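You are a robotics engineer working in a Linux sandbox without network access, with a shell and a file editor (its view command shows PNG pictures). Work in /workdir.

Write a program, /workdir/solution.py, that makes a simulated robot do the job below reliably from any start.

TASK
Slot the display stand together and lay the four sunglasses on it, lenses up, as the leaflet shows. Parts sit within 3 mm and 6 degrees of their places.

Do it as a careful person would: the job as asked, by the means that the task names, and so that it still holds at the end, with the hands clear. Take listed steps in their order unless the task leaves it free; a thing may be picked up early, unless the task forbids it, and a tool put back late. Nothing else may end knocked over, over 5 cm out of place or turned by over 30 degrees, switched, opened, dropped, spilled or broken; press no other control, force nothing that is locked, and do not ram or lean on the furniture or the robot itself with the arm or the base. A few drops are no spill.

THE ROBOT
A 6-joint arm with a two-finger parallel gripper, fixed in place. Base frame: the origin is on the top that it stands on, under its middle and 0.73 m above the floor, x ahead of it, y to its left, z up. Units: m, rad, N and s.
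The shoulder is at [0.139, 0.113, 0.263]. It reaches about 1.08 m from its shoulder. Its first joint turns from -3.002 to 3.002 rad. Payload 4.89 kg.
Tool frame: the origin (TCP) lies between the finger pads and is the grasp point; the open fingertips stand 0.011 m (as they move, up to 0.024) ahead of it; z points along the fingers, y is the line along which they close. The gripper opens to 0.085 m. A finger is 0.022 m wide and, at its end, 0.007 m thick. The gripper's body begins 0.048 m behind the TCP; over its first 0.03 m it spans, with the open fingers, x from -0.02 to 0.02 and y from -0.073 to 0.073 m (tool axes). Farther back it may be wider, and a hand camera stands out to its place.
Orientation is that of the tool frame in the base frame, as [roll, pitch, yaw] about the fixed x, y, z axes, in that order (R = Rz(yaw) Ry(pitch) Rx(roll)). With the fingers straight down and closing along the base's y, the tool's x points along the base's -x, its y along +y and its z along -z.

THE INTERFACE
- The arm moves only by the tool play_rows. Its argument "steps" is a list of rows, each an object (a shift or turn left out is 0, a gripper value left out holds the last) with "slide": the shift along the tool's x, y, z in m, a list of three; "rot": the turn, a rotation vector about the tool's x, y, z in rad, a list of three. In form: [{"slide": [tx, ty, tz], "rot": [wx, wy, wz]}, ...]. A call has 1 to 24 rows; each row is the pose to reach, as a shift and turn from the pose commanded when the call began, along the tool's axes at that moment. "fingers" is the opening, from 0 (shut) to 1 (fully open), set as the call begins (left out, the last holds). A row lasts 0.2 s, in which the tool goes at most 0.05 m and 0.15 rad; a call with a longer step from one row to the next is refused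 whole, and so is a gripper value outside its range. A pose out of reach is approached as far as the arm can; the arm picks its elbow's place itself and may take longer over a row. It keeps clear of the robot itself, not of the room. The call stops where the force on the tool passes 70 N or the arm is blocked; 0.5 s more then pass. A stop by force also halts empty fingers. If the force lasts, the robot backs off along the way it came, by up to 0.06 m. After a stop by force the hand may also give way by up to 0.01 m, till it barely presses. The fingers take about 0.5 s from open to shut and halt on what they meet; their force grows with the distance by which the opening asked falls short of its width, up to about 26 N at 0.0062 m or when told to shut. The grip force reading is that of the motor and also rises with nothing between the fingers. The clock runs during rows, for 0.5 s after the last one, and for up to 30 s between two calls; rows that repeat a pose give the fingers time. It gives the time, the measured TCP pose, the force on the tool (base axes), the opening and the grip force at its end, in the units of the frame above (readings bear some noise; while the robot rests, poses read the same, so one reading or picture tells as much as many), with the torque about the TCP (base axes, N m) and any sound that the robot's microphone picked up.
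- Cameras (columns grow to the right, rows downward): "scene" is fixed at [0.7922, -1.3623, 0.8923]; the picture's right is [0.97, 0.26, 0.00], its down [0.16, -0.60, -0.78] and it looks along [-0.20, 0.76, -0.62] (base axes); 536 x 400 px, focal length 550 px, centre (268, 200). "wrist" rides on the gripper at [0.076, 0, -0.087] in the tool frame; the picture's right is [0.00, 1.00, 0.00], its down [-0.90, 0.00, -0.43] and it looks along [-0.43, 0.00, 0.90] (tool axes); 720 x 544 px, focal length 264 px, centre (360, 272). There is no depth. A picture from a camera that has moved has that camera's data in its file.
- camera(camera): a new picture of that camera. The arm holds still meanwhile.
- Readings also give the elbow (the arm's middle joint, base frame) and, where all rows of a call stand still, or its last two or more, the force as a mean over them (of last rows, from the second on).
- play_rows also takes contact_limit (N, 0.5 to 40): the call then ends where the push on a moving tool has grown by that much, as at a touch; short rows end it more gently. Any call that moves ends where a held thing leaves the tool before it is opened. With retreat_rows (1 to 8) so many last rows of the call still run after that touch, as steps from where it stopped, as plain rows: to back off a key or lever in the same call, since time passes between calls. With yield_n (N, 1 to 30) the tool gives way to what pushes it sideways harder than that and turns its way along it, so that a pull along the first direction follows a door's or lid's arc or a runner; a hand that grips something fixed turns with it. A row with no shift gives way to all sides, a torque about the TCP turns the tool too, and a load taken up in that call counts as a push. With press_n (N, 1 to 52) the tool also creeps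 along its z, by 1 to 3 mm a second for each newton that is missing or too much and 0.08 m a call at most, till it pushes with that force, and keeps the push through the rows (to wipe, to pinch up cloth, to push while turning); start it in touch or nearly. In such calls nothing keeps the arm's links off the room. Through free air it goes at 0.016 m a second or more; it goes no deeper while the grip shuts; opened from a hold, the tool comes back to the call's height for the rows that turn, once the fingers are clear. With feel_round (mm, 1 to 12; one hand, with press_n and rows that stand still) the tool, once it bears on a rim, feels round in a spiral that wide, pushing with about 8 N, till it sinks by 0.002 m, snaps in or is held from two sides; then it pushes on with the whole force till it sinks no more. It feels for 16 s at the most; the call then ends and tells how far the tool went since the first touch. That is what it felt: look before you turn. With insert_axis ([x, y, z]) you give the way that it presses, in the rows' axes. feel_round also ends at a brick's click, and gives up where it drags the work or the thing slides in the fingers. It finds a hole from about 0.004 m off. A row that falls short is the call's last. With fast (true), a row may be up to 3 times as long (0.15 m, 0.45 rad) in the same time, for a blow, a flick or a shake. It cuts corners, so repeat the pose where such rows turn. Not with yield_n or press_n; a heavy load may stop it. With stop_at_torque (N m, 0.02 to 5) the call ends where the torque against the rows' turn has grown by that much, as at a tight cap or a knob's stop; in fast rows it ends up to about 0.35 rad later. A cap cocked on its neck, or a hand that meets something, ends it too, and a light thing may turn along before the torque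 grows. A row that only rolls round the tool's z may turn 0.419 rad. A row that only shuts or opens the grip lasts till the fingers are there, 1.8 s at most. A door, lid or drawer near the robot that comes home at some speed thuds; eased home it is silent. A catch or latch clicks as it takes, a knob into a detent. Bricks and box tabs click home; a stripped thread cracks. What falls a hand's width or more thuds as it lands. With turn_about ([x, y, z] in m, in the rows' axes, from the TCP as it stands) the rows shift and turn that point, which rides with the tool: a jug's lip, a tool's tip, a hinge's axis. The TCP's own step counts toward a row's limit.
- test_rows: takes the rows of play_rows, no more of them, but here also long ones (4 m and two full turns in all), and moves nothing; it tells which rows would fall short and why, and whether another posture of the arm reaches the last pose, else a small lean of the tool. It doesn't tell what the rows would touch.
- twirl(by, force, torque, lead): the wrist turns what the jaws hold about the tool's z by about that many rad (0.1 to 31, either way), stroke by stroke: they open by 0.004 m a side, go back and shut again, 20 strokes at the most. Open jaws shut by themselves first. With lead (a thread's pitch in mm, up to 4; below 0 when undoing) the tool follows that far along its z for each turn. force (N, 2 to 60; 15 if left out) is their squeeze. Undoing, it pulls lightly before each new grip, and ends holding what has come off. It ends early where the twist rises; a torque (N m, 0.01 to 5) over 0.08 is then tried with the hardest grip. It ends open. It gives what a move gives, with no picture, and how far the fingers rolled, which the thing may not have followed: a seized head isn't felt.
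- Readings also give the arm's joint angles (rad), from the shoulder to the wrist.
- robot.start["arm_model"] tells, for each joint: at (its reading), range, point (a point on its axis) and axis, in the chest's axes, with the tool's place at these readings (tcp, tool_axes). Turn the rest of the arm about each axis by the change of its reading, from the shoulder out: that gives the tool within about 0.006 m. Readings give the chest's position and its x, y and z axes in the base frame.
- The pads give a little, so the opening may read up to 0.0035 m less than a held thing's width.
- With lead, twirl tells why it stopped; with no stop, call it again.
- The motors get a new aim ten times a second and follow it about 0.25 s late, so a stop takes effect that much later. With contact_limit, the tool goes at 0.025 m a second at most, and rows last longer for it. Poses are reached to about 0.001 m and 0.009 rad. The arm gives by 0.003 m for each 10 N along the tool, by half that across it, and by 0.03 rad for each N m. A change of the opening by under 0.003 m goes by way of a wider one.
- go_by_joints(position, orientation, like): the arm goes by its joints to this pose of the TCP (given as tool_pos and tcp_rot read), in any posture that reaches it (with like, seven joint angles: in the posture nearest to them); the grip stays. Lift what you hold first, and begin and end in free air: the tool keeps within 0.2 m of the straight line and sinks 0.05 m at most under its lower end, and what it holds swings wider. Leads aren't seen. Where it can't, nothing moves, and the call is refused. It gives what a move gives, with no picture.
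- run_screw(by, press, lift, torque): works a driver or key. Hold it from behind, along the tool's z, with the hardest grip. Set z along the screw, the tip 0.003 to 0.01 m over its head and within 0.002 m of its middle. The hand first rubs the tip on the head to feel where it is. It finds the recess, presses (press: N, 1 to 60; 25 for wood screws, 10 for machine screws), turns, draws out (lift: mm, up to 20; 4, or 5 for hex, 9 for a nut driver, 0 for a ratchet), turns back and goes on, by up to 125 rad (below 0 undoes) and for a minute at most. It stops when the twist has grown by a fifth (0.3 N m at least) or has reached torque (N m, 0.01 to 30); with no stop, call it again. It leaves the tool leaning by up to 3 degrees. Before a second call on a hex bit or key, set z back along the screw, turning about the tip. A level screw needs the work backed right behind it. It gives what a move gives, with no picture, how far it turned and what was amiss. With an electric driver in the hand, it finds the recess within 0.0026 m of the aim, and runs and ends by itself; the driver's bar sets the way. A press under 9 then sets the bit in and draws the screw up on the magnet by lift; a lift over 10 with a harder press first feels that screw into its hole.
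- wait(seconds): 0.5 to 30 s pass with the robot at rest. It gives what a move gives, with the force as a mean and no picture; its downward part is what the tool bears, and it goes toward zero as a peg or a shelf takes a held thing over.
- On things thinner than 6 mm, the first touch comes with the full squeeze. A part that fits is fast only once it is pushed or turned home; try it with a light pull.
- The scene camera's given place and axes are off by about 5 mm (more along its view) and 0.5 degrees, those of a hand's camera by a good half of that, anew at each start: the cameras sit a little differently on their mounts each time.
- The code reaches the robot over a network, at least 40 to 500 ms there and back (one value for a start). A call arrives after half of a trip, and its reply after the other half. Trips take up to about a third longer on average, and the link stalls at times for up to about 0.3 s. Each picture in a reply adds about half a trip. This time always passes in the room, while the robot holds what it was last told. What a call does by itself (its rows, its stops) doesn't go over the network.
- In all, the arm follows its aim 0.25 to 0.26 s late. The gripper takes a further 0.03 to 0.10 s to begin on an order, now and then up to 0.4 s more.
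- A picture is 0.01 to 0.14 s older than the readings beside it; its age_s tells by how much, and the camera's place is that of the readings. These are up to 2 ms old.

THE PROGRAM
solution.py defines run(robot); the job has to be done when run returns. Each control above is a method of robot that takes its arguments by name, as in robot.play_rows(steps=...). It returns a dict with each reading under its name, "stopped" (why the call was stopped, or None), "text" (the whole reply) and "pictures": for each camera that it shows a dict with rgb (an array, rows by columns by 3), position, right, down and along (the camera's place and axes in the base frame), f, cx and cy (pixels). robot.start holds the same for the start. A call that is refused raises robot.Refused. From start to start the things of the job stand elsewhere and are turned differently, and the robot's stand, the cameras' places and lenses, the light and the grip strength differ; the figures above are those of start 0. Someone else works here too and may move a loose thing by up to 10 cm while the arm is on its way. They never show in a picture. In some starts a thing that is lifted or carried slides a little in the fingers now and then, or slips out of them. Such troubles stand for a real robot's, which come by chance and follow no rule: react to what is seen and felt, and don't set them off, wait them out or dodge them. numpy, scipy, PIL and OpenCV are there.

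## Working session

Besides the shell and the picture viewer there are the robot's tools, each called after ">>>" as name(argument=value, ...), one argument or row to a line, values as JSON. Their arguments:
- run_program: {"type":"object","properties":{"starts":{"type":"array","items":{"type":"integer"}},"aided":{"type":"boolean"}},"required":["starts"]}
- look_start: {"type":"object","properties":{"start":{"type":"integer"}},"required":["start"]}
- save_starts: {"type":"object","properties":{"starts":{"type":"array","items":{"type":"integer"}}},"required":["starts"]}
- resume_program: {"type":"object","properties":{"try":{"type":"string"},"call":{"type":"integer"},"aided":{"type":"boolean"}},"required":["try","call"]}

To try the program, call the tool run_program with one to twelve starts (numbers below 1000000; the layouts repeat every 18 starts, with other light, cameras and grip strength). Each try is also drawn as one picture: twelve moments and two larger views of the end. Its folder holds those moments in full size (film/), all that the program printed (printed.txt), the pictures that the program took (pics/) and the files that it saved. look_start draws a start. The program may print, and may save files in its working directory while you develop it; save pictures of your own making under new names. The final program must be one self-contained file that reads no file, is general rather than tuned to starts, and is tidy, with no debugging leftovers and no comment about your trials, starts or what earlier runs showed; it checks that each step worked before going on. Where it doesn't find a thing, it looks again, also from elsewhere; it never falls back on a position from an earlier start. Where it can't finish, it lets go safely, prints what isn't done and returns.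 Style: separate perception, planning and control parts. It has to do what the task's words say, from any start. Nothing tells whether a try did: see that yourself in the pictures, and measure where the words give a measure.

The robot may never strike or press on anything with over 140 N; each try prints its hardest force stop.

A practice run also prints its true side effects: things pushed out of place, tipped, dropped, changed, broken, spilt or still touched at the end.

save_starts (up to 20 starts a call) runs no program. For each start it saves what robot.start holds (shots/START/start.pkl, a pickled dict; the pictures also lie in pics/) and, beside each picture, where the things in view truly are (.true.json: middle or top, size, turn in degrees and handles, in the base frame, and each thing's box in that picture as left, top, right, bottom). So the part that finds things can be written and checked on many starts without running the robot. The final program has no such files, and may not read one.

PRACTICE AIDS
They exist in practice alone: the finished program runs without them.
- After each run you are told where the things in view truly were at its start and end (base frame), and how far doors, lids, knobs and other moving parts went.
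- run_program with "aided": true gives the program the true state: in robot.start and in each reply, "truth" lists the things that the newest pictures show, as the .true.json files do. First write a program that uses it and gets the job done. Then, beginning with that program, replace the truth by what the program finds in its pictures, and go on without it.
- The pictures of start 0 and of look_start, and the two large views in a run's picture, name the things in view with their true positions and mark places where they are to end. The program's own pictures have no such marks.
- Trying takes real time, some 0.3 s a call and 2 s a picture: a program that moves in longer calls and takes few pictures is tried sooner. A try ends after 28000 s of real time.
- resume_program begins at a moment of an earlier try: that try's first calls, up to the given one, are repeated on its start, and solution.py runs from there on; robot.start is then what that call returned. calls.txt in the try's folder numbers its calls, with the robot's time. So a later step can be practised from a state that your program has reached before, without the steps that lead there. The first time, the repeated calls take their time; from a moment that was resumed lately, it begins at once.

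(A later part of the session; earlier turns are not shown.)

```bash
cd /workdir/tmp; cat src/a_geometry.py src/b_perception.py
```

```text
"""Slots the display stand together and lays the four sunglasses on it.

Lengths are millimetres, angles radians, and a pose is a 4x4 matrix. The stand's own frame has its origin on the
table under the middle of the base, x towards the lowest step, y across the steps and z up.
"""
import itertools

import cv2
import numpy as np
from scipy.interpolate import CubicSpline
from scipy.spatial.transform import Rotation

inv = np.linalg.inv


# ======================================================================================================================
# Geometry
# ======================================================================================================================

def frame(x=0.0, y=0.0, z=0.0, roll=0.0, pitch=0.0, yaw=0.0):
    pose = np.eye(4)
    pose[:3, :3] = Rotation.from_euler('xyz', [roll, pitch, yaw]).as_matrix()
    pose[:3, 3] = x, y, z
    return pose


def motion(twist):
    """The pose given by a shift and a rotation vector, or one for each row of them."""
    twist = np.asarray(twist, float)
    pose = np.tile(np.eye(4), (*twist.shape[:-1], 1, 1))
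    pose[..., :3, :3] = Rotation.from_rotvec(twist[..., 3:]).as_matrix()
    pose[..., :3, 3] = twist[..., :3]
    return pose


def twist_of(pose):
    return np.r_[pose[:3, 3], Rotation.from_matrix(pose[:3, :3]).as_rotvec()]


def carry(pose, points):
    return points @ pose[:3, :3].T + pose[:3, 3]


def heading(pose):
    return np.arctan2(pose[1, 0], pose[0, 0])


def raised(pose, height):
    return frame(z=height) @ pose


def wrapped(angle, about=0.0):
    return (angle - about + np.pi) % (2 * np.pi) - np.pi + about


def distance(a, b):
    return np.linalg.norm(a[:3, 3] - b[:3, 3])


def box(x, y, z):
    """A box as its lowest and highest corner. A single number stands for a span of that size about zero."""
    return np.array([sorted(s) if np.ndim(s) else (-s / 2, s / 2) for s in (x, y, z)], float).T


def span(middle, size):
    return middle - size / 2, middle + size / 2


def corners(block):
    return np.array(list(itertools.product(*block.T)))


def ticks(low, high, spacing, margin):
    margin = min(margin, 0.4 * (high - low))
    return np.linspace(low + margin, high - margin, max(2, int((high - low - 2 * margin) / spacing) + 1))


class Solid:
    """Disjoint blocks with disjoint pockets cut into them."""

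    def __init__(self, blocks, pockets=()):
        self.blocks = np.array(blocks)
        self.boxes = np.array([*blocks, *pockets])
        self.signs = np.r_[np.ones(len(blocks)), -np.ones(len(pockets))]
        self.bounds = np.array([self.blocks[:, 0].min(0), self.blocks[:, 1].max(0)])

    def contains(self, points):
        points = points[:, None]
        return ((points > self.boxes[:, 0]) & (points < self.boxes[:, 1])).all(2) @ self.signs > 0

    def thickness_between(self, eye, points):
        """How much material lies on the straight way from the eye to each point."""
        rays = points - eye
        bounds = (self.boxes - eye)[None] / np.where(abs(rays) < 1e-9, 1e-9, rays)[:, None, None]
        enter, leave = bounds.min(2).max(2).clip(0, 1), bounds.max(2).min(2).clip(0, 1)
        return (leave - enter).clip(0) @ self.signs * np.linalg.norm(rays, axis=1)

    def gap_to(self, points):
        """The least distance of the points from the blocks, negative inside."""
        outside = np.maximum(self.blocks[:, 0] - points[:, None], points[:, None] - self.blocks[:, 1])
        return (np.linalg.norm(outside.clip(0), axis=2) + outside.max(2).clip(None, 0)).min()

    def edge_points(self, spacing=3.0):
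        """Points on the edges as rows of (place, direction, normal of one face, normal of the other)."""
        rows, unit = [], np.eye(3)
        quadrants = list(itertools.product((-1, 1), repeat=2))
        for block, axis, (i, j) in itertools.product(self.boxes, range(3), itertools.product((0, 1), repeat=2)):
            a, b = (axis + 1) % 3, (axis + 2) % 3
            places = (ticks(*block[:, axis], spacing, 1.5)[:, None] * unit[axis]
                      + block[i, a] * unit[a] + block[j, b] * unit[b])
            filled = np.array([self.contains(places + 0.01 * (s * unit[a] + t * unit[b])) for s, t in quadrants]).T
            for place, around in zip(places, filled):
                if around.sum() == 1:
                    s, t = quadrants[around.argmax()]
                    rows.append((place, unit[axis], -s * unit[a], -t * unit[b]))
        return np.array(rows)

    def face_points(self, spacing=8.0, margin=2.5):
        """Points on the faces as rows of (place, normal)."""
        rows = []
        for block, axis, side in itertools.product(self.blocks, range(3), (0, 1)):
            normal = np.eye(3)[axis] * (2 * side - 1)
            axes = [[block[side, k]] if k == axis else ticks(*block[:, k], spacing, margin) for k in range(3)]
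            places = np.array(list(itertools.product(*axes)))
            bare = self.contains(places - 0.01 * normal) & ~self.contains(places + 0.01 * normal)
            rows += [(place, normal) for place in places[bare]]
        return np.array(rows)

    def surface(self):
        return np.vstack([self.edge_points(5.0)[:, 0], self.face_points()[:, 0]])


class Shape:
    """What a thing looks like: its bodies as (solid, place) pairs, its edges, and patches of known colour."""

    def __init__(self, bodies, edges, patches):
        self.bodies, self.edges, self.patches = bodies, edges, patches

    @classmethod
    def plain(cls, solid, colour):
        return cls([(solid, np.eye(4))], solid.edge_points(), {colour: solid.face_points()})

    @classmethod
    def join(cls, shapes):
        colours = {colour for shape in shapes for colour in shape.patches}
        return cls([body for shape in shapes for body in shape.bodies], np.vstack([shape.edges for shape in shapes]),
                   {c: np.vstack([shape.patches[c] for shape in shapes if c in shape.patches]) for c in colours})

    def bodies_at(self, pose):
        return [(solid, pose @ place) for solid, place in self.bodies]

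    def at(self, pose):
        def moved(rows):
            rows = rows @ pose[:3, :3].T
            rows[:, 0] += pose[:3, 3]
            return rows

        return Shape(self.bodies_at(pose), moved(self.edges),
                     {colour: moved(rows) for colour, rows in self.patches.items()})


# ======================================================================================================================
# The kit
# ======================================================================================================================

STEPS = range(4)
STEP_DEPTH, STEP_RISE, LOWEST_STEP = 63.0, 22.0, 38.0
BASE_TOP, POCKET_FLOOR = 18.0, 4.0
CHEEK_X, CHEEK_Y, POST_X, POST_Y = 10.0, 50.0, -133.1, 72.0
NOTCH_X, TAB_X = 120.5, 91.4
GLASSES_AT_REST = frame(z=13, pitch=-0.075)


def step_top(step):
    return LOWEST_STEP + STEP_RISE * step


def base_shape():
    depth = POCKET_FLOOR, BASE_TOP
    grooves = [box(span(CHEEK_X, 257.5), span(side * CHEEK_Y, 6.8), depth) for side in (-1, 1)]
    holes = [box(span(POST_X, 14.8), span(side * POST_Y, 14.8), depth) for side in (-1, 1)]
    return Shape.plain(Solid([box(296, 180, (0, BASE_TOP))], grooves + holes), 'walnut')


def cheek_shape():
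    blocks, notches = [], []
    for step in STEPS:
        back, top = STEP_DEPTH * step, step_top(step) - 57
        blocks.append(box((127.9 - back, -128 if step == 3 else 127.9 - back - STEP_DEPTH), 6, (-53, top)))
        blocks.append(box(span(TAB_X - back, 16), 6, (top, top + 5.5)))
        notches.append(box(span(NOTCH_X - back, 6.8), 6, (top - 7, top)))
    return Shape.plain(Solid(blocks, notches), 'birch')


def sign_shape():
    """The sign, as long as its rounded corners make it look from above."""
    solid = Solid([box(188.4, 4, 100)], [box(span(side * POST_Y, 14.8), 4, (-50, -41)) for side in (-1, 1)])
    faces = solid.face_points()
    beside_mirror = (abs(faces[:, 0, 0]) > 66) | (faces[:, 0, 2] > 46)
    return Shape([(solid, np.eye(4))], solid.edge_points(), {'teal': faces[beside_mirror]})


def glasses_shape(colour):
    """Folded sunglasses at rest on the plane z = 0, lenses up: x along the frame, y from the brow to the nose."""
    lens = np.array([(11, -5), (11.5, 3.2), (15.4, 11.3), (24.8, 15.3), (38.6, 15.6), (51.8, 11.9), (56.8, 0.9),
                     (56.5, -7.5), (52.3, -11.2), (42, -12.6), (28, -12.5), (15.6, -11.3)])
    rim = np.array([(7, -6.1), (8.9, 3.9), (13.7, 13.2), (24.4, 17.5), (38.9, 17.8), (53.2, 13.7), (59.4, 1.5),
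                    (60.5, -8.9), (54.2, -16.3), (42.3, -18.3), (27.7, -18.3), (13.4, -16.2)])

    def both_sides(outline, at):
        x, y = CubicSpline(np.arange(13), np.vstack([outline, outline[:1]]), bc_type='periodic')(at).T
        return np.vstack([np.c_[side * x, y, 7.9 - 2.5 * (x / 50) ** 2] for side in (-1, 1)])

    def facing_up(*columns):
        return np.stack([*columns, np.tile((0.0, 0.0, 1.0), (len(columns[0]), 1))], 1)

    around, brow = np.arange(0, 12, 0.25), np.arange(8.25, 11, 0.25)
    places, ahead = (np.vstack([both_sides(lens, around + d), both_sides(rim, brow + d)]) for d in (0, 0.01))
    tangents = (ahead - places) / np.linalg.norm(ahead - places, axis=1, keepdims=True)
    band = both_sides((lens + rim) / 2, np.r_[around[::3], brow]) + (0, 0, 1)
    glass = both_sides(0.7 * lens + 0.3 * lens.mean(0), around[::4])
    solid = Solid([box(137, (-18, -6), (-11, 4)), box(118, (-6, 17.5), (-9, 4))])
    shape = Shape([(solid, np.eye(4))], facing_up(places, tangents, facing_up(places)[:, 1]),
                  {colour: facing_up(band), 'black': facing_up(glass)})
    return shape.at(GLASSES_AT_REST)


def rail_shape():
    notches = [box(span(side * CHEEK_Y, 6.8), 6, (-14, -7)) for side in (-1, 1)]
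    return Shape.plain(Solid([box(156, 6, 28)], notches), 'teal')


def board_shape():
    slots = [box(span(side * CHEEK_Y, 7), 17, 6) for side in (-1, 1)]
    return Shape.plain(Solid([box(156, 50, 6)], slots), 'birch')


def post_shape():
    return Shape.plain(Solid([box(13.6, 13.6, 145)], [box(4.8, 13.6, (54.5, 72.5))]), 'walnut')


class Kind:
    """A sort of part.

    It waits with its origin at rest_height, is held across a width along the y axis of the grip frame, and sinks by
    joint_depth when it is slotted in. A reversible part looks the same after half a turn about its z axis.
    """

    def __init__(self, name, shape, rest_height=0.0, grip=None, width=0.0, joint_depth=0.0,
                 reversible=False, in_holder=False):
        self.name, self.shape, self.rest_height = name, shape, rest_height
        self.grip, self.width, self.joint_depth = grip, width, joint_depth
        self.reversible, self.in_holder = reversible, in_holder
        self.points = np.vstack([carry(place, solid.surface()) for solid, place in shape.bodies])


BASE = Kind('base', base_shape())
CHEEK = Kind('cheek', cheek_shape(), 57, frame(-26, 0, 32), 6, 14, in_holder=True)
RAIL = Kind('rail', rail_shape(), 18, frame(z=20.5), 6, 14, reversible=True, in_holder=True)
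BOARD = Kind('board', board_shape(), 15, frame(76, 0, 15.5), 50, 16, reversible=True)
POST = Kind('post', post_shape(), 74.5, frame(z=62, yaw=-np.pi / 2), 14, 14, reversible=True, in_holder=True)
SIGN = Kind('sign', sign_shape(), 54, frame(z=42), 4, 27, reversible=True, in_holder=True)
GLASSES = [Kind(f'{colour} sunglasses', glasses_shape(colour), 0, frame(33, -0.3, 20.5), 35, 10)
           for colour in ('white', 'green', 'purple', 'yellow')]


class Seat:
    """Where a part belongs in the stand's frame, and the seats of the two parts that it is slotted onto."""

    def __init__(self, name, kind, place, supports=()):
        self.name, self.kind, self.place, self.supports = name, kind, place, supports


def leaflet_seats():
    """All seats, in the order of the leaflet."""
    def across(x, step, height):
        return frame(CHEEK_X + x - STEP_DEPTH * step, 0, step_top(step) + height, yaw=-np.pi / 2)

    sides = ('first', 1), ('second', -1)
    cheeks = [Seat(f'{name} cheek', CHEEK, frame(CHEEK_X, side * CHEEK_Y, 57)) for name, side in sides]
    rails = [Seat(f'rail of step {step + 1}', RAIL, across(NOTCH_X, step, 0), cheeks) for step in STEPS]
    boards = [Seat(f'board of step {step + 1}', BOARD, across(TAB_X, step, 3), cheeks) for step in STEPS]
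    posts = [Seat(f'{name} post', POST, frame(POST_X, side * POST_Y, 76.5)) for name, side in sides]
    sign = Seat('sign', SIGN, frame(POST_X, 0, 172, yaw=-np.pi / 2), posts)
    glasses = [Seat(kind.name, kind, across(TAB_X, step, 6)) for step, kind in enumerate(GLASSES)]
    return [*cheeks, *rails, *boards, *posts, sign, *glasses]


SEATS = leaflet_seats()
KINDS = list(dict.fromkeys(seat.kind for seat in SEATS))


# ======================================================================================================================
# Perception
# ======================================================================================================================

NOMINAL_MOUNT = np.array([[0, -0.9028, -0.43, 76.4], [1, 0, 0, 0], [0, -0.43, 0.9028, -87.8], [0, 0, 0, 1]])
GAMMA, DIRECTIONS = 2.2, 12

# Ranges of log(red / green), log(blue / green) and log brightness, all relative to the grey table.
COLOURS = {
    'walnut': ((0.15, 0.38), (-0.33, -0.04), (-1.1, 0.0)),
    'birch': ((-0.06, 0.2), (-0.45, -0.12), (-0.4, 1.2)),
    'teal': ((-1.1, -0.22), (-0.1, 0.12), (-1.3, 0.5)),
    'black': ((-0.25, 0.3), (-0.2, 0.3), (-3.0, -0.7)),
    'white': ((-0.06, 0.06), (-0.06, 0.06), (0.25, 1.5)),
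    'green': ((-1.2, -0.3), (-0.7, -0.2), (-0.6, 0.6)),
    'purple': ((0.1, 0.6), (0.3, 1.1), (-0.6, 0.7)),
    'yellow': ((-0.02, 0.36), (-2.0, -0.52), (-0.5, 1.2)),
}


def finger_reach(opening):
    """How far the fingertips stand ahead of the tool's origin."""
    return np.sqrt(57.5 ** 2 - (opening / 2 - 5.7) ** 2) - 33.0


def hand_solid(opening):
    tip, half = finger_reach(opening), opening / 2
    blocks = [box(40, 2 * max(67, half + 32), (tip - 102, tip - 66)), box(76, 90, (tip - 220, tip - 102)),
              box((38, 100), 50, (-130, -70))]
    for side in (-1, 1):
        for width, inner, outer, low, high in ((22, 0, 7.5, 0, 13), (22, 0, 12.5, 13, 28), (24, 0, 13.5, 28, 37),
                                               (32, 0, 24, 37, 44), (34, 0, 32, 44, 54), (38, 0, 38, 54, 66)):
            blocks.append(box(width, (side * (half + inner), side * (half + outer)), (tip - high, tip - low)))
    return Solid(blocks)


class Camera:
    """What is learnt about the wrist camera on the job: how it sits on its mount, and its colour cast."""

    def __init__(self):
        self.correction = np.eye(4)
        self.cast = np.zeros(2)


class View:
    """One wrist picture, with the maps that shapes are matched against."""

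    def __init__(self, picture, opening, camera):
        self.camera = camera
        self.focal = picture['f']
        self.centre = np.array([picture['cx'], picture['cy']]) - 0.5
        self.reported = np.eye(4)
        axes = np.array([picture[name] for name in ('right', 'down', 'along')]).T
        self.reported[:3, :3] = Rotation.from_matrix(axes).as_matrix()
        self.reported[:3, 3] = 1000 * np.array(picture['position'])
        self.tool = self.reported @ inv(NOMINAL_MOUNT)
        self.hand = hand_solid(opening)
        self.image = np.asarray(picture['rgb'], np.float32)
        self.light = (self.image / 255) ** GAMMA
        logs = np.log(cv2.GaussianBlur(self.image, (0, 0), 0.8) + 16)
        self.chroma = logs[..., ::2] - logs[..., 1:2]
        self.brightness = logs.max(2) - np.median(logs[:len(logs) // 2].max(2))
        self._trace_edges(logs)
        self._maps = {}

    def _trace_edges(self, logs):
        slope_x, slope_y = (cv2.Sobel(logs, cv2.CV_32F, *order) / 8 for order in ((1, 0), (0, 1)))
        noise = np.median(np.hypot(slope_x, slope_y).max(2))
        threshold = 1000 * max(0.02, 3.5 * noise)
        edges = cv2.Canny((1000 * slope_x).astype(np.int16), (1000 * slope_y).astype(np.int16), 0.6 * threshold,
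                          threshold, L2gradient=True)
        doubled = np.angle(((slope_x + 1j * slope_y) ** 2).sum(2))
        elsewhere = [(edges == 0) | (abs(wrapped(doubled - 2 * np.pi * k / DIRECTIONS)) > 0.6) for k in range(DIRECTIONS)]
        self.edge_distance = np.array([cv2.distanceTransform(mask.astype(np.uint8), cv2.DIST_L2, 5).clip(0, 99)
                                       for mask in elsewhere], np.float16)

    @property
    def pose(self):
        return self.reported @ self.camera.correction

    def pixels(self, seen):
        """The pixels of points given in the camera's frame."""
        return seen[..., :2] / np.maximum(seen[..., 2:], 1.0) * self.focal + self.centre

    def project(self, points):
        return self.pixels(carry(inv(self.pose), points))

    def free_area(self):
        """Where the picture shows neither its own border nor the hand."""
        if 'free' not in self._maps:
            free = np.zeros(self.image.shape[:2], np.uint8)
            free[4:-4, 4:-4] = 1
            for block in self.hand.blocks:
                seen = carry(inv(self.pose) @ self.tool, corners(block))
                if seen[:, 2].min() > 5:
                    cv2.fillConvexPoly(free, cv2.convexHull(self.pixels(seen).astype(np.int32)), 0)
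            self._maps['free'] = cv2.erode(free, np.ones((3, 3), np.uint8)) > 0
        return self._maps['free']

    def index(self, pixels):
        rows, columns = self.image.shape[:2]
        whole = (pixels + 0.5).astype(np.int32)
        return whole[..., 1].clip(0, rows - 1), whole[..., 0].clip(0, columns - 1)

    def visible(self, points, bodies):
        """Which points show in the picture, given the (solid, pose) pairs that may hide them."""
        shown = self.free_area()[self.index(self.project(points))]
        for solid, pose in bodies:
            local = inv(pose)
            shown[shown] = solid.thickness_between(carry(local, self.pose[:3, 3]), carry(local, points[shown])) < 0.3
        return shown

    def colour_match(self, colour, slack=0):
        """For each pixel, how well one within so many pixels of it fits a named colour, from 0 to 1."""
        if (colour, slack) not in self._maps:
            if slack:
                match = cv2.dilate(self.colour_match(colour), np.ones((2 * slack + 1,) * 2, np.uint8))
            else:
                features = np.dstack([self.chroma - self.camera.cast, self.brightness])
                low, high = np.array(COLOURS[colour]).T
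                excess = np.maximum(low - features, features - high).clip(0) / (0.05, 0.05, 0.15)
                match = np.exp(-0.5 * (excess ** 2).sum(2)).astype(np.float32)
            self._maps[colour, slack] = match
        return self._maps[colour, slack]

    def nearest_edges(self, pixels, normals, reach):
        """Searches along the normals; gives the offset of the best colour step and its strength.

        Steps are located in linear light, where blur spreads them evenly to both sides.
        """
        offsets = np.arange(-reach - 1, reach + 1.01, 0.25)
        profile = 0
        for aside in (-1, 0, 1):
            line = (pixels + aside * normals[:, ::-1] * (1, -1))[:, None] + normals[:, None] * offsets[:, None]
            profile = profile + cv2.remap(self.light, line.astype(np.float32), None, cv2.INTER_CUBIC).clip(0) / 3
        slope, strength = (np.linalg.norm(p[:, 4:] - p[:, :-4], axis=2) for p in (profile, 255 * profile ** (1 / GAMMA)))
        before, at, after, offsets = slope[:, :-2], slope[:, 1:-1], slope[:, 2:], offsets[3:-3]
        peaks = np.where((at >= before) & (at > after), strength[:, 1:-1], 0)
        best = np.arange(len(pixels)), (np.sqrt(peaks) * np.exp(-0.5 * (offsets / reach) ** 2)).argmax(1)
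        fraction = 0.5 * (before - after)[best] / np.minimum((before - 2 * at + after)[best], -1e-9)
        return offsets[best[1]] + 0.25 * fraction.clip(-1, 1), peaks[best]


def learn_colour_cast(view, area):
    """The commonest tint within an area of the grey table is the camera's cast."""
    (x0, y0), (x1, y1) = area
    points = np.array(list(itertools.product(np.arange(x0, x1, 5), np.arange(y0, y1, 5), [0])))
    tints = view.chroma[view.index(view.project(points[view.visible(points, [])]))]
    crowd = (np.linalg.norm(tints[::20, None] - tints, axis=2) < 0.04).sum(1)
    view.camera.cast = tints[np.linalg.norm(tints - tints[::20][crowd.argmax()], axis=1) < 0.06].mean(0)


class EdgeMatches:
    """The visible edge points of a posed shape, each paired with an edge in one picture."""

    def __init__(self, view, shape, pose, others, reach):
        self.view = view
        bodies = shape.bodies_at(pose) + list(others)
        points, tangents = shape.edges[:, 0], shape.edges[:, 1]
        shown = view.visible(carry(pose, points), bodies)
        pixels = view.project(carry(pose, points))
        along = view.project(carry(pose, points + 0.1 * tangents)) - pixels
        length = np.linalg.norm(along, axis=1)
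        shown &= length > 0.015
        direction = abs(tangents[shown]).argmax(1)
        shares = np.bincount(direction)[direction] ** -0.5
        self.visible, self.all_shares = shown.sum(), shares.sum()
        points, pixels = points[shown], pixels[shown]
        normals = along[shown, ::-1] * (1, -1) / length[shown, None]
        offsets, strength = view.nearest_edges(pixels, normals, reach) if shown.any() else np.zeros((2, 0))
        found = strength > 5
        self.points, self.normals, self.shares = points[found], normals[found], shares[found]
        self.targets = (pixels + normals * offsets[:, None])[found]
        self.crispness = (strength[found] / 25).clip(0, 1)
        self.weights = self.crispness * (length[shown][found] * 10).clip(0, 1)

    def residuals(self, pose):
        """Pixel errors, and their derivatives by a twist of the body and by one of the camera."""
        relative = inv(self.view.pose) @ pose
        seen = carry(relative, self.points)
        errors = ((self.view.pixels(seen) - self.targets) * self.normals).sum(1)
        depth = seen[:, 2:]
        pull = np.c_[self.normals, -(self.normals * seen[:, :2]).sum(1, keepdims=True) / depth]
        pull *= self.view.focal / depth
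        local = pull @ relative[:3, :3]
        return errors, np.c_[local, np.cross(self.points, local)], -np.c_[pull, np.cross(seen, pull)]


class Fit:
    """A measured pose, with the shares of its edges that are found, that are crisp, and of patches that match."""

    def __init__(self, pose, support, crispness, tint, visible):
        self.pose, self.support, self.tint, self.visible = pose, support, tint, visible
        self.outline = (support + crispness) / 2
        self.score = self.outline * tint if visible >= 25 else 0.0

    def good(self, least_outline):
        return self.outline > least_outline and self.score > 0.3


def tint_share(shape, pose, views, others):
    """The share of the visible patches that have the right colour, for the colour that does worst."""
    placed, shares = shape.at(pose), []
    for colour, rows in placed.patches.items():
        matches = []
        for view in views:
            sight = view.pose[:3, 3] - rows[:, 0]
            points = rows[(sight * rows[:, 1]).sum(1) > 0.25 * np.linalg.norm(sight, axis=1), 0]
            points = points[view.visible(points, placed.bodies + list(others))]
            matches += list(view.colour_match(colour)[view.index(view.project(points))])
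        shares.append((sum(matches) + 0.5) / (len(matches) + 1))
    return min(shares)


def refine(shape, guess, views, freedom, others=(), reaches=(3, 2, 1.5), calibrate=False):
    """Fits a shape to the edges in the views.

    The freedom tells how far the pose may be expected to lie from the guess along and about each of its axes.
    With calibrate, the way the camera sits on its mount is fitted too.
    """
    pose, camera = guess, views[0].camera
    mount_freedom = np.repeat((5.0, 0.01), 3) if calibrate else np.zeros(6)
    prior = 1 / np.maximum(np.r_[freedom, mount_freedom], 1e-7) ** 2
    for reach in reaches:
        matches = [EdgeMatches(view, shape, pose, others, reach) for view in views]
        weights = np.concatenate([match.weights for match in matches])
        for _ in range(5):
            errors, by_body, by_camera = map(np.concatenate, zip(*(match.residuals(pose) for match in matches)))
            jacobian = np.c_[by_body, by_camera]
            weighted = jacobian.T * weights / (1 + (errors / (0.3 * reach)) ** 2)
            offset = np.r_[twist_of(inv(guess) @ pose), twist_of(camera.correction) * calibrate]
            step = -np.linalg.solve(weighted @ jacobian + np.diag(prior), weighted @ errors + prior * offset)
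            pose = pose @ motion(step[:6])
            camera.correction = camera.correction @ motion(step[6:] * calibrate)
    shares = np.concatenate([match.shares for match in matches]) * (abs(errors) < 1)
    shares /= max(sum(match.all_shares for match in matches), 1)
    return Fit(pose, shares.sum(), shares @ np.concatenate([match.crispness for match in matches]),
               tint_share(shape, pose, views, others), sum(match.visible for match in matches))


def refine_lengthwise(shape, guess, views, freedom, others):
    """Fits a shape of which little shows where it lies along x, as when a plate is seen edge-on."""
    fits = [refine(shape, guess @ frame(x), views, freedom, others, (4, 2, 1.5)) for x in np.arange(-18, 19, 1.5)]
    return max(fits, key=lambda fit: fit.score - 0.04 * np.log1p(distance(fit.pose, guess) / 1.5))


def thinned(rows, count):
    return rows[np.random.default_rng(0).permutation(len(rows))[:count]].astype(np.float32)


def seen_from(view, poses, rows):
    """Rows of a point and some directions, in the camera's frame, for each of many poses."""
    relative = (inv(view.pose) @ poses).astype(np.float32)
    turned = [rows[:, k] @ relative[:, :3, :3].transpose(0, 2, 1) for k in range(rows.shape[1])]
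    turned[0] += relative[:, None, :3, 3]
    return turned


def facing(points, normals):
    return (points * normals).sum(2) < 0


def colour_scores(shape, poses, views, tolerance):
    """For each pose, about what share of the patches fall on their colour."""
    scores = np.ones(len(poses))
    for colour, rows in shape.patches.items():
        upward = rows[:, 1] @ poses[0, 2, :3]
        rows = np.vstack([thinned(rows[upward > 0.5], 14), thinned(rows[abs(upward) <= 0.5], 14)])
        total, count = 0.0, 2.0
        for view in views:
            points, normals = seen_from(view, poses, rows)
            index = view.index(view.pixels(points))
            shown = view.free_area()[index] & facing(points, normals)
            slack = int(0.5 * tolerance * view.focal / max(np.median(points[:, 0, 2]), 80) + 0.5)
            total, count = total + (view.colour_match(colour, slack)[index] * shown).sum(1), count + shown.sum(1)
        scores = np.minimum(scores, total / count)
    return scores


def edge_scores(shape, poses, views, tolerance):
    """For each pose, about what share of the edges fall near an edge that runs their way."""
    direction = abs(shape.edges[:, 1]).argmax(1)
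    rows = np.vstack([thinned(shape.edges[direction == k], 40) for k in range(3)])
    total, count = 0.0, 20.0
    for view in views:
        points, tangents, *normals = seen_from(view, poses, rows)
        index = view.index(view.pixels(points))
        shown = view.free_area()[index] & (facing(points, normals[0]) | facing(points, normals[1]))
        along = tangents[..., :2] * points[..., 2:] - points[..., :2] * tangents[..., 2:]
        direction = np.rint(np.arctan2(-along[..., 0], along[..., 1]) * DIRECTIONS / np.pi).astype(int) % DIRECTIONS
        slack = 0.7 + 0.5 * tolerance * view.focal / np.maximum(points[..., 2], 40)
        near = np.exp(-0.5 * (view.edge_distance[(direction, *index)] / slack) ** 2)
        total, count = total + (near * shown).sum(1), count + shown.sum(1)
    return total / count


def best_poses(shape, guess, views, extent, tolerance, count):
    """The best distinct poses on a grid about the guess, whose cells move the shape by about the tolerance."""
    points = shape.edges[:, 0]
    levers = [np.linalg.norm(np.delete(points, axis, 1), axis=1).max() for axis in range(3)]
    cell = tolerance / np.r_[1, 1, 1, np.maximum(levers, 40) * 0.7]
    axes = [np.linspace(-size, size, 2 * int(np.ceil(size / step)) + 1) for size, step in zip(extent, cell)]
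    twists = np.stack(np.meshgrid(*axes), -1).reshape(-1, 6)

    def scored(function, twists):
        chunks = np.array_split(twists, len(twists) // 4000 + 1)
        return np.concatenate([function(shape, guess @ motion(chunk), views, tolerance) for chunk in chunks])

    scores = scored(colour_scores, twists)
    keep = np.argsort(-scores)[:max((scores > 0.5).sum(), 2000)]
    twists, scores = twists[keep], np.sqrt(scores[keep]) * scored(edge_scores, twists[keep])
    found = []
    while len(found) < count and scores.max() > 0:
        best = twists[scores.argmax()]
        found.append(guess @ motion(best))
        scores[(abs(twists - best) < 2.5 * cell).all(1)] = 0
    return found, cell * (np.array(extent) > 0)


def search(shape, guess, views, extent, others=(), count=2, freedom=None):
    """Fits of a shape within an extent along and about the axes of a guess, the best first."""
    extent = np.array(extent, float)
    tolerance = np.clip(extent[:3].max() / 6, 1.2, 7)
    poses, cell = best_poses(shape, guess, views, extent, tolerance, count)
    if tolerance > 2:
        poses = [closer for pose in poses for closer in best_poses(shape, pose, views, 1.2 * cell, tolerance / 3.5, 2)[0]]
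    fits = [refine(shape, pose, views, extent if freedom is None else freedom, others) for pose in poses]
    return sorted(fits, key=lambda fit: -fit.score)
```

```bash
cd /workdir/tmp; cat src/c_bench.py src/d_planning.py
```

```text
WORK_AREA = frame(400, -370), (260, 470)
HOLDER = Solid([box(4000, 4000, (0, 19))]), np.eye(4)
CERTAIN, PLAUSIBLE = 0.55, 0.35


class Setback(Exception):
    """A step did not go as planned."""


class Item:
    def __init__(self, kind, pose):
        self.kind, self.pose, self.seen = kind, pose, True

    @property
    def bodies(self):
        return self.kind.shape.bodies_at(self.pose)

    @property
    def points(self):
        return carry(self.pose, self.kind.points)


class Bench:
    """Where everything is, as last seen."""

    def __init__(self):
        self.base = None
        self.fitted = {}
        self.loose = []

    def items(self):
        return [item for item in (self.base, *self.fitted.values(), *self.loose) if item]

    def bodies(self, but=None):
        return [body for item in self.items() if item is not but for body in item.bodies]

    def remove(self, item):
        self.loose = [other for other in self.loose if other is not item]
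        self.fitted = {seat: other for seat, other in self.fitted.items() if other is not item}

    def spot_base(self, view):
        learn_colour_cast(view, ((200, -750), (550, -50)))
        fits = search(BASE.shape, frame(400, -400), [view], (220, 300, 0, 0, 0, np.pi), count=6)
        if not fits or fits[0].score < 0.15:
            raise Setback('the base is not in view')
        self.base = Item(BASE, fits[0].pose)

    def calibrate(self, turned, others):
        """Fits the base and the camera's mount together, from views with the tool turned different ways and others."""
        camera, views = turned[0].camera, turned + others
        camera.correction = np.eye(4)
        seen = [search(BASE.shape, self.base.pose, [view], (25, 25, 0, 0, 0, 0.03), count=3) for view in turned]
        if not all(seen):
            raise Setback('the base is not in view')
        equations = np.vstack([np.c_[np.eye(2), -view.tool[:2, :2]] for view in turned])
        middle_and_shift = np.linalg.lstsq(equations, np.concatenate([fits[0].pose[:2, 3] for fits in seen]), None)[0]
        results = []
        for turn in (0, np.pi):
            camera.correction = inv(NOMINAL_MOUNT) @ frame(*middle_and_shift[2:]) @ NOMINAL_MOUNT
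            fit = refine(BASE.shape, frame(*middle_and_shift[:2], yaw=heading(self.base.pose) + turn), views,
                         (10, 10, 0, 0, 0, 0.05), reaches=(10, 7, 4, 2.5, 1.5, 1.5), calibrate=True)
            results.append((fit, camera.correction))
        fit, camera.correction = max(results, key=lambda result: result[0].support)
        self.base.pose = fit.pose
        if any(refine(BASE.shape, fit.pose, [view], np.zeros(6), reaches=(1.5,)).support < 0.85 for view in turned):
            raise Setback('the views of the base disagree')

    def spot_loose(self, kind, views, in_hand=False):
        """Finds the parts of a kind that are still to be fitted: where they were, or else anywhere in the work area.

        They normally lie lengthwise; those that stand in no holder may have been turned any way.
        """
        wanted = sum(seat.kind is kind and seat not in self.fitted for seat in SEATS) - in_hand
        middle, extent = WORK_AREA
        middle, others = raised(middle, kind.rest_height), [HOLDER] * kind.in_holder
        former = [item for item in self.loose if item.kind is kind]
        self.loose = [item for item in self.loose if item.kind is not kind]
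        found = []

        def accept(fits, least):
            for fit in fits:
                taken = [item for item in (*self.fitted.values(), *found) if item.kind is kind]
                if len(found) < wanted and fit.good(least) and not any(overlap(i, fit.pose) for i in taken):
                    found.append(Item(kind, fit.pose))

        accept([refine(kind.shape, item.pose, views, (1, 1, 0, 0, 0, 0.01), others) for item in former], 0.75)
        turns = [0.45] if kind.in_holder else [0.45, np.pi / 2 if kind.reversible else np.pi]
        for turn in turns:
            if len(found) < wanted:
                fits = search(kind.shape, middle, views, (*extent, 0, 0, 0, turn), others, 2 * wanted + 4)
                accept(fits, CERTAIN if turn == turns[-1] else 0.65)
        self.loose += found

    def locate(self, item, views):
        """Measures a loose part near its last place; tells whether it is there."""
        kind, turn = item.kind, 0.2
        if kind is POST:
            self.align_with_rack(item)
            turn = 0.0
        others = [body for other in self.items() if other.kind is not kind for body in other.bodies]
        others += [HOLDER] * kind.in_holder
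        freedom = 5, 5, 0.3, 0.02, 0.002, 0.01 + turn / 5
        fits = search(kind.shape, item.pose, views, (20, 24, 0, 0, 0, turn), others, 6, freedom)
        fits.append(refine_lengthwise(kind.shape, item.pose, views, freedom, others))
        fit = max(fits, key=lambda fit: fit.score)
        if fit.good(CERTAIN):
            item.pose = fit.pose
        return fit.good(CERTAIN)

    def align_with_rack(self, post):
        """A post is too slim to show its heading well, but stands square to the sign in the same rack."""
        for sign in self.loose:
            if sign.kind is SIGN:
                post.pose = post.pose @ frame(yaw=wrapped(2 * (heading(sign.pose) - heading(post.pose))) / 2)

    def find_stand(self, views):
        """Looks for the stand within a hand's length of its last place."""
        shape = self.stand_shape()
        fits = [refine(shape, self.base.pose, views, (3, 3, 0, 0, 0, 0.02))]
        if fits[0].support < 0.75:
            fits += search(shape, self.base.pose, views, (130, 130, 0, 0, 0, 0.6), count=4)
        fit = max(fits, key=lambda fit: fit.support)
        if fit.support < CERTAIN:
            raise Setback('the stand is not in view')
        self.shift_stand(fit.pose)

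    def stand_shape(self, but=None):
        return Shape.join([item.kind.shape.at(inv(self.base.pose) @ item.pose)
                           for item in (self.base, *self.fitted.values()) if item is not but])

    def follow_stand(self, views, others=(), but=None):
        """Measures the stand, which may have slid on the table."""
        others = [body for item in (*self.loose, but) if item for body in item.bodies] + list(others)
        fit = refine(self.stand_shape(but), self.base.pose, views, (3, 3, 0, 0, 0, 0.02), others, (5, 3, 2, 1.5))
        if fit.support < CERTAIN:
            raise Setback('the stand is not where it was')
        self.shift_stand(fit.pose)

    def shift_stand(self, pose):
        shift = pose @ inv(self.base.pose)
        for item in (self.base, *self.fitted.values()):
            item.pose = shift @ item.pose

    def follow_supports(self, seat, views, others=()):
        """Measures the parts that a seat lies on, which have some play in their slots."""
        for item in [self.fitted[support] for support in seat.supports] or [self.base]:
            freedom = {BASE: (0.5, 0.5, 0, 0, 0, 0.002), CHEEK: (0.7, 0.5, 0, 0.01, 0, 0.002),
                       POST: (0.7, 0.7, 0, 0.01, 0.01, 0.02)}[item.kind]
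            fit = refine(item.kind.shape, item.pose, views, freedom, self.bodies(but=item) + list(others))
            if fit.score > PLAUSIBLE:
                item.pose = fit.pose

    def target(self, seat):
        """The pose in which a part fits the stand as it now is."""
        if not seat.supports:
            return self.base.pose @ seat.place
        x, _, z = seat.place[:3, 3]
        first, second = (carry(self.fitted[support].pose @ inv(support.place), np.array([x, support.place[1, 3], z]))
                         for support in seat.supports)
        return frame(*(first + second)[:2] / 2, z, yaw=np.arctan2(*(second - first)[1::-1]))

    def upright_target(self, seat):
        """The target, shifted to where its supports do not lean. Cheeks lean only sideways, posts either way."""
        target = self.target(seat)
        along, across = (inv(target) @ self.base.pose @ seat.place)[:2, 3]
        return target @ frame(along, across * (seat.kind is SIGN))

    def measure_held(self, kind, hold, view, height_known=False):
        """The pose of a held part in the tool's frame. A larger change has to fit clearly better to be believed."""
        shape, others = kind.shape.at(hold), self.bodies()
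        fit = refine_lengthwise(shape, view.tool, [view], (1, 0.3, 0.3, 0.005, 0.002, 0.005), others)
        depth = 0 if height_known else 8
        slid = search(shape, along_fingers(view.tool, depth / 2), [view], (8, 0, depth, 0, 0.2, 0), others, 3,
                      (3, 0.3, 0.3 + depth / 3, 0.005, 0.05, 0.005))
        if slid and slid[0].outline > fit.outline + (0.12 if kind.in_holder else 0.05):
            fit = slid[0]
        return inv(view.tool) @ fit.pose @ hold

    def measure_placed(self, seat, views):
        """Measures a part that has been let go at or above its seat; tells whether it sits in it."""
        item, home = self.fitted[seat], self.target(seat)
        kind, others, freedom = item.kind, self.bodies(but=item), (3, 3, 5, 0.03, 0.05, 0.03)
        play = (3, 3, 0, 0.03, 0.01, 0.05) if kind in GLASSES else (1.5, 1.5, 0, 0.01, 0.01 * (kind is POST), 0.02)
        seated = max((refine(kind.shape, guess, views, play, others, (4, 2, 1.5))
                      for guess in (home, level_with(home, item.pose))), key=lambda fit: fit.score)
        fits = [refine(kind.shape, guess, views, freedom, others) for guess in (home, item.pose)]
        fits += search(kind.shape, raised(home, 6), views, (10, 6, 8, 0, 0.08, 0), others, 2, freedom)
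        lifted = [fit for fit in fits if fit.score > seated.score + 0.05 and fit.pose[2, 3] > home[2, 3] - 1.5
                  and ((carry(fit.pose, kind.points) - carry(home, kind.points))[:, 2].max() > 2.5
                       or distance(fit.pose, seated.pose) > 4)]
        fit = max([seated, *lifted], key=lambda fit: fit.score)
        item.seen = fit.score > PLAUSIBLE
        if item.seen:
            item.pose = fit.pose
        error = twist_of(inv(self.base.pose @ seat.place) @ fit.pose)
        return item.seen and fit is seated and np.linalg.norm(error[:3]) < 2.2 and np.linalg.norm(error[3:]) < 0.07


def level_with(home, pose):
    """A pose at the height of home and upright, with the place and heading of another."""
    return frame(*pose[:2, 3], home[2, 3], yaw=heading(pose))


def overlap(item, pose):
    """Whether another part of its kind at a pose would be in an item's way."""
    low, high = item.kind.points.min(0), item.kind.points.max(0)
    return (abs((inv(item.pose) @ pose)[:3, 3]) < 0.8 * (high - low) + 10).all()


# ======================================================================================================================
# Planning
# ======================================================================================================================

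DOWN = frame(pitch=np.pi)
SHOULDER = 139, 113
BOARD_OVERHANG = 18.0
LEAD = {CHEEK: 0.04, RAIL: 0.03, SIGN: 0.022}


def looking_down(x, y, z, yaw=0.0):
    return frame(x, y, z, yaw=yaw) @ DOWN


def along_fingers(tool, length):
    return tool @ frame(z=length)


def wrist_angle(tool):
    """How far the last joint is turned from the middle of its range, which is almost a full turn."""
    return wrapped(heading(tool @ DOWN) - bearing(tool))


def bearing(tool):
    return np.arctan2(tool[1, 3] - SHOULDER[1], tool[0, 3] - SHOULDER[0])


def straight(start, end, top=45.0, first=8.0, last=8.0):
    """Poses from start to end, one for each row, in steps that grow from first to top and shrink to last.

    The tool turns about the vertical the way that keeps the wrist within its range.
    """
    yaw_from, yaw_to = (bearing(pose) + wrist_angle(pose) for pose in (start, end))
    if abs(wrapped(yaw_to - yaw_from)) < 0.15 and distance(start, end) < 50:
        yaw_to = wrapped(yaw_to, yaw_from)
    tilt_from, tilt_to = frame(yaw=-yaw_from) @ start, frame(yaw=-yaw_to) @ end
    tilt = twist_of(inv(tilt_from) @ tilt_to) * (0, 0, 0, 1, 1, 1)
    length = max(distance(start, end), 330 * (abs(yaw_to - yaw_from) + np.linalg.norm(tilt)), 1e-3)
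    marks = [0.0]
    while marks[-1] < length:
        marks.append(marks[-1] + min(top, first + 0.7 * marks[-1], last + 0.4 * (length - marks[-1])))
    poses = []
    for share in np.array(marks[1:]) / marks[-1]:
        pose = frame(yaw=yaw_from + share * (yaw_to - yaw_from)) @ tilt_from @ motion(share * tilt)
        pose[:3, 3] = start[:3, 3] + share * (end - start)[:3, 3]
        poses.append(pose)
    return poses


def at_height(pose, height):
    return raised(pose, height - pose[2, 3])


def safe_height(bench, start, end, outline, margin=15):
    """The lowest height at which the tool gets from start to end with an outline of points clear of everything."""
    cell, corner, size = 5, np.array([-300, -1200]), 300

    def cells(points):
        return tuple(((points[:, :2] - corner) / cell).astype(int).clip(0, size - 1).T)

    heights = np.full((size, size), 20, np.float32)
    points = np.vstack([item.points for item in bench.items()])
    np.maximum.at(heights, cells(points), points[:, 2])
    heights = cv2.dilate(heights, np.ones((2 * margin // cell + 1,) * 2, np.uint8))
    swept = np.vstack([carry(at_height(pose, 0), outline) for pose in straight(start, end, 10, 10, 10)])
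    return (heights[cells(swept)] - swept[:, 2]).max() + margin


def hand_gap(bench, tool, opening, but=None, approach=60):
    """How close the hand comes to anything on its way along the fingers to a pose."""
    points = carry(inv(tool), np.vstack([item.points for item in bench.items() if item is not but]))
    points = points[(abs(points[:, :2]) < 125).all(1) & (points[:, 2] < 45)]
    hand = hand_solid(opening)
    return min(hand.gap_to(points + (0, 0, back)) for back in range(0, approach + 1, 15)) if len(points) else 20.0


class Grasp:
    """The tool's pose in a part's frame, and the opening with which the fingers go round it and let it go."""

    def __init__(self, tool, opening, release):
        self.tool, self.opening, self.release = tool, opening, release


def best_way_round(bench, item):
    """A part's pose, or for a reversible part the opposite one if that gives the hand room or suits the wrist."""
    kind = item.kind

    def merit(pose):
        room = hand_gap(bench, pose @ kind.grip @ DOWN, kind.width + 11, item)
        return min(room, 6) if kind is BOARD else 0, -abs(wrist_angle(pose @ kind.grip @ DOWN))

    return max([item.pose, item.pose @ frame(yaw=np.pi)], key=merit) if kind.reversible else item.pose


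def grasps(bench, item, seat):
    """Ways to hold a part, the best first. Those that lean along it serve where the arm cannot come straight down."""
    kind = item.kind
    pitches = 0, 0.12, -0.12, 0.24, -0.24, 0.36, -0.36, 0.48, -0.48
    if kind not in GLASSES:
        return [Grasp(kind.grip @ frame(pitch=pitch) @ DOWN, kind.width + 11, kind.width + 10) for pitch in pitches]

    def across_lens(side, pitch, lean):
        beyond_rim = 5.5 + kind.width / 2 * np.sin(lean)
        lens = carry(GLASSES_AT_REST, np.array([33.3 * side, -0.3, 5]))
        grip = frame(*lens, pitch=pitch) @ frame(roll=-lean)
        tool = grip @ frame(z=finger_reach(kind.width) - beyond_rim, yaw=np.pi * (side < 0)) @ DOWN
        return Grasp(tool, kind.width + 10, kind.width + 4)

    def room(grasp):
        return min(hand_gap(bench, item.pose @ grasp.tool, grasp.opening, item) - 1.5,
                   hand_gap(bench, bench.target(seat) @ grasp.tool, grasp.release, item), 0.7)

    ways = [across_lens(*way) for way in itertools.product((1, -1), pitches, np.arange(0, 0.45, 0.06))]
    rooms = [room(grasp) for grasp in ways]
    return [ways[k] for k in np.argsort(np.negative(rooms), kind='stable') if rooms[k] > -2.5]


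def nearer_the_robot(pose, way):
    return frame(*-way * pose[:2, 3] / np.linalg.norm(pose[:2, 3])) @ pose


def viewpoint(bench, item):
    """A pose from which to look at a loose part. Upright plates are seen from the side that faces the stand."""
    grip = item.pose @ item.kind.grip
    aside = 55 * np.sign((inv(grip) @ bench.base.pose)[1, 3]) * (item.kind in (CHEEK, RAIL, SIGN))
    tool = looking_down(*carry(grip, np.array([0, aside, 70])), heading(grip))
    return nearer_the_robot(tool, min(0, np.linalg.norm(tool[:2, 3]) - (320 if tool[2, 3] > 150 else 360)))


def next_probe(misses, axes, window=0.5):
    """The offset along the free axes at which a part is most likely to go in, given those at which it did not."""
    grid = np.array(list(itertools.product(np.linspace(-6, 6, 41), repeat=2))) * axes
    odds = np.exp(-(grid ** 2).sum(1) / 8)
    for miss in misses:
        odds *= 1 - 0.8 * np.exp(-((grid - miss * axes / window) ** 4).sum(1))
    return window * grid[odds.argmax()]


def foot_of(kind):
    """The point of a part that is aimed at its seat."""
    low = kind.points.min(0)
    return np.array([low[0] if kind is CHEEK else 0, 0, low[2]])


def above_seat(kind, target, gap):
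    """A part's pose before it goes into its seat. One end leads, so that it finds one slot after the other."""
    foot = frame(*foot_of(kind))
    return raised(target, kind.joint_depth + gap) @ foot @ frame(pitch=-LEAD.get(kind, 0.0)) @ inv(foot)


def flat_spot(seat):
    """A shift from a seat at which its part meets a flat face, and the height of its foot when it does."""
    along, across = {CHEEK: (4, 8), RAIL: (12, -10), POST: (0, 8), SIGN: (9, -4.7)}[seat.kind]
    lever = seat.supports[0].place[1, 3] + along + 3 if seat.supports else 0
    return frame(along, across), seat.kind.joint_depth + LEAD.get(seat.kind, 0.0) * lever


def inspection_poses(bench, seat):
    """Poses from which the camera sees a fitted part aslant, so that its height shows."""
    x, y, z = seat.place[:3, 3]
    if seat.kind is CHEEK:
        poses = looking_down(20, 1.9 * y, 140), looking_down(30, 1.9 * y - 30, 170, -np.pi / 2)
    elif seat.kind is POST:
        poses = looking_down(x, y, 215, -np.pi / 2), looking_down(x + 10, 1.3 * y, 225)
    else:
        poses = looking_down(x + 60, -45, z + 75, -np.pi / 2), looking_down(x + 30, 0, z + 95)
    return [bench.base.pose @ pose for pose in poses]
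```

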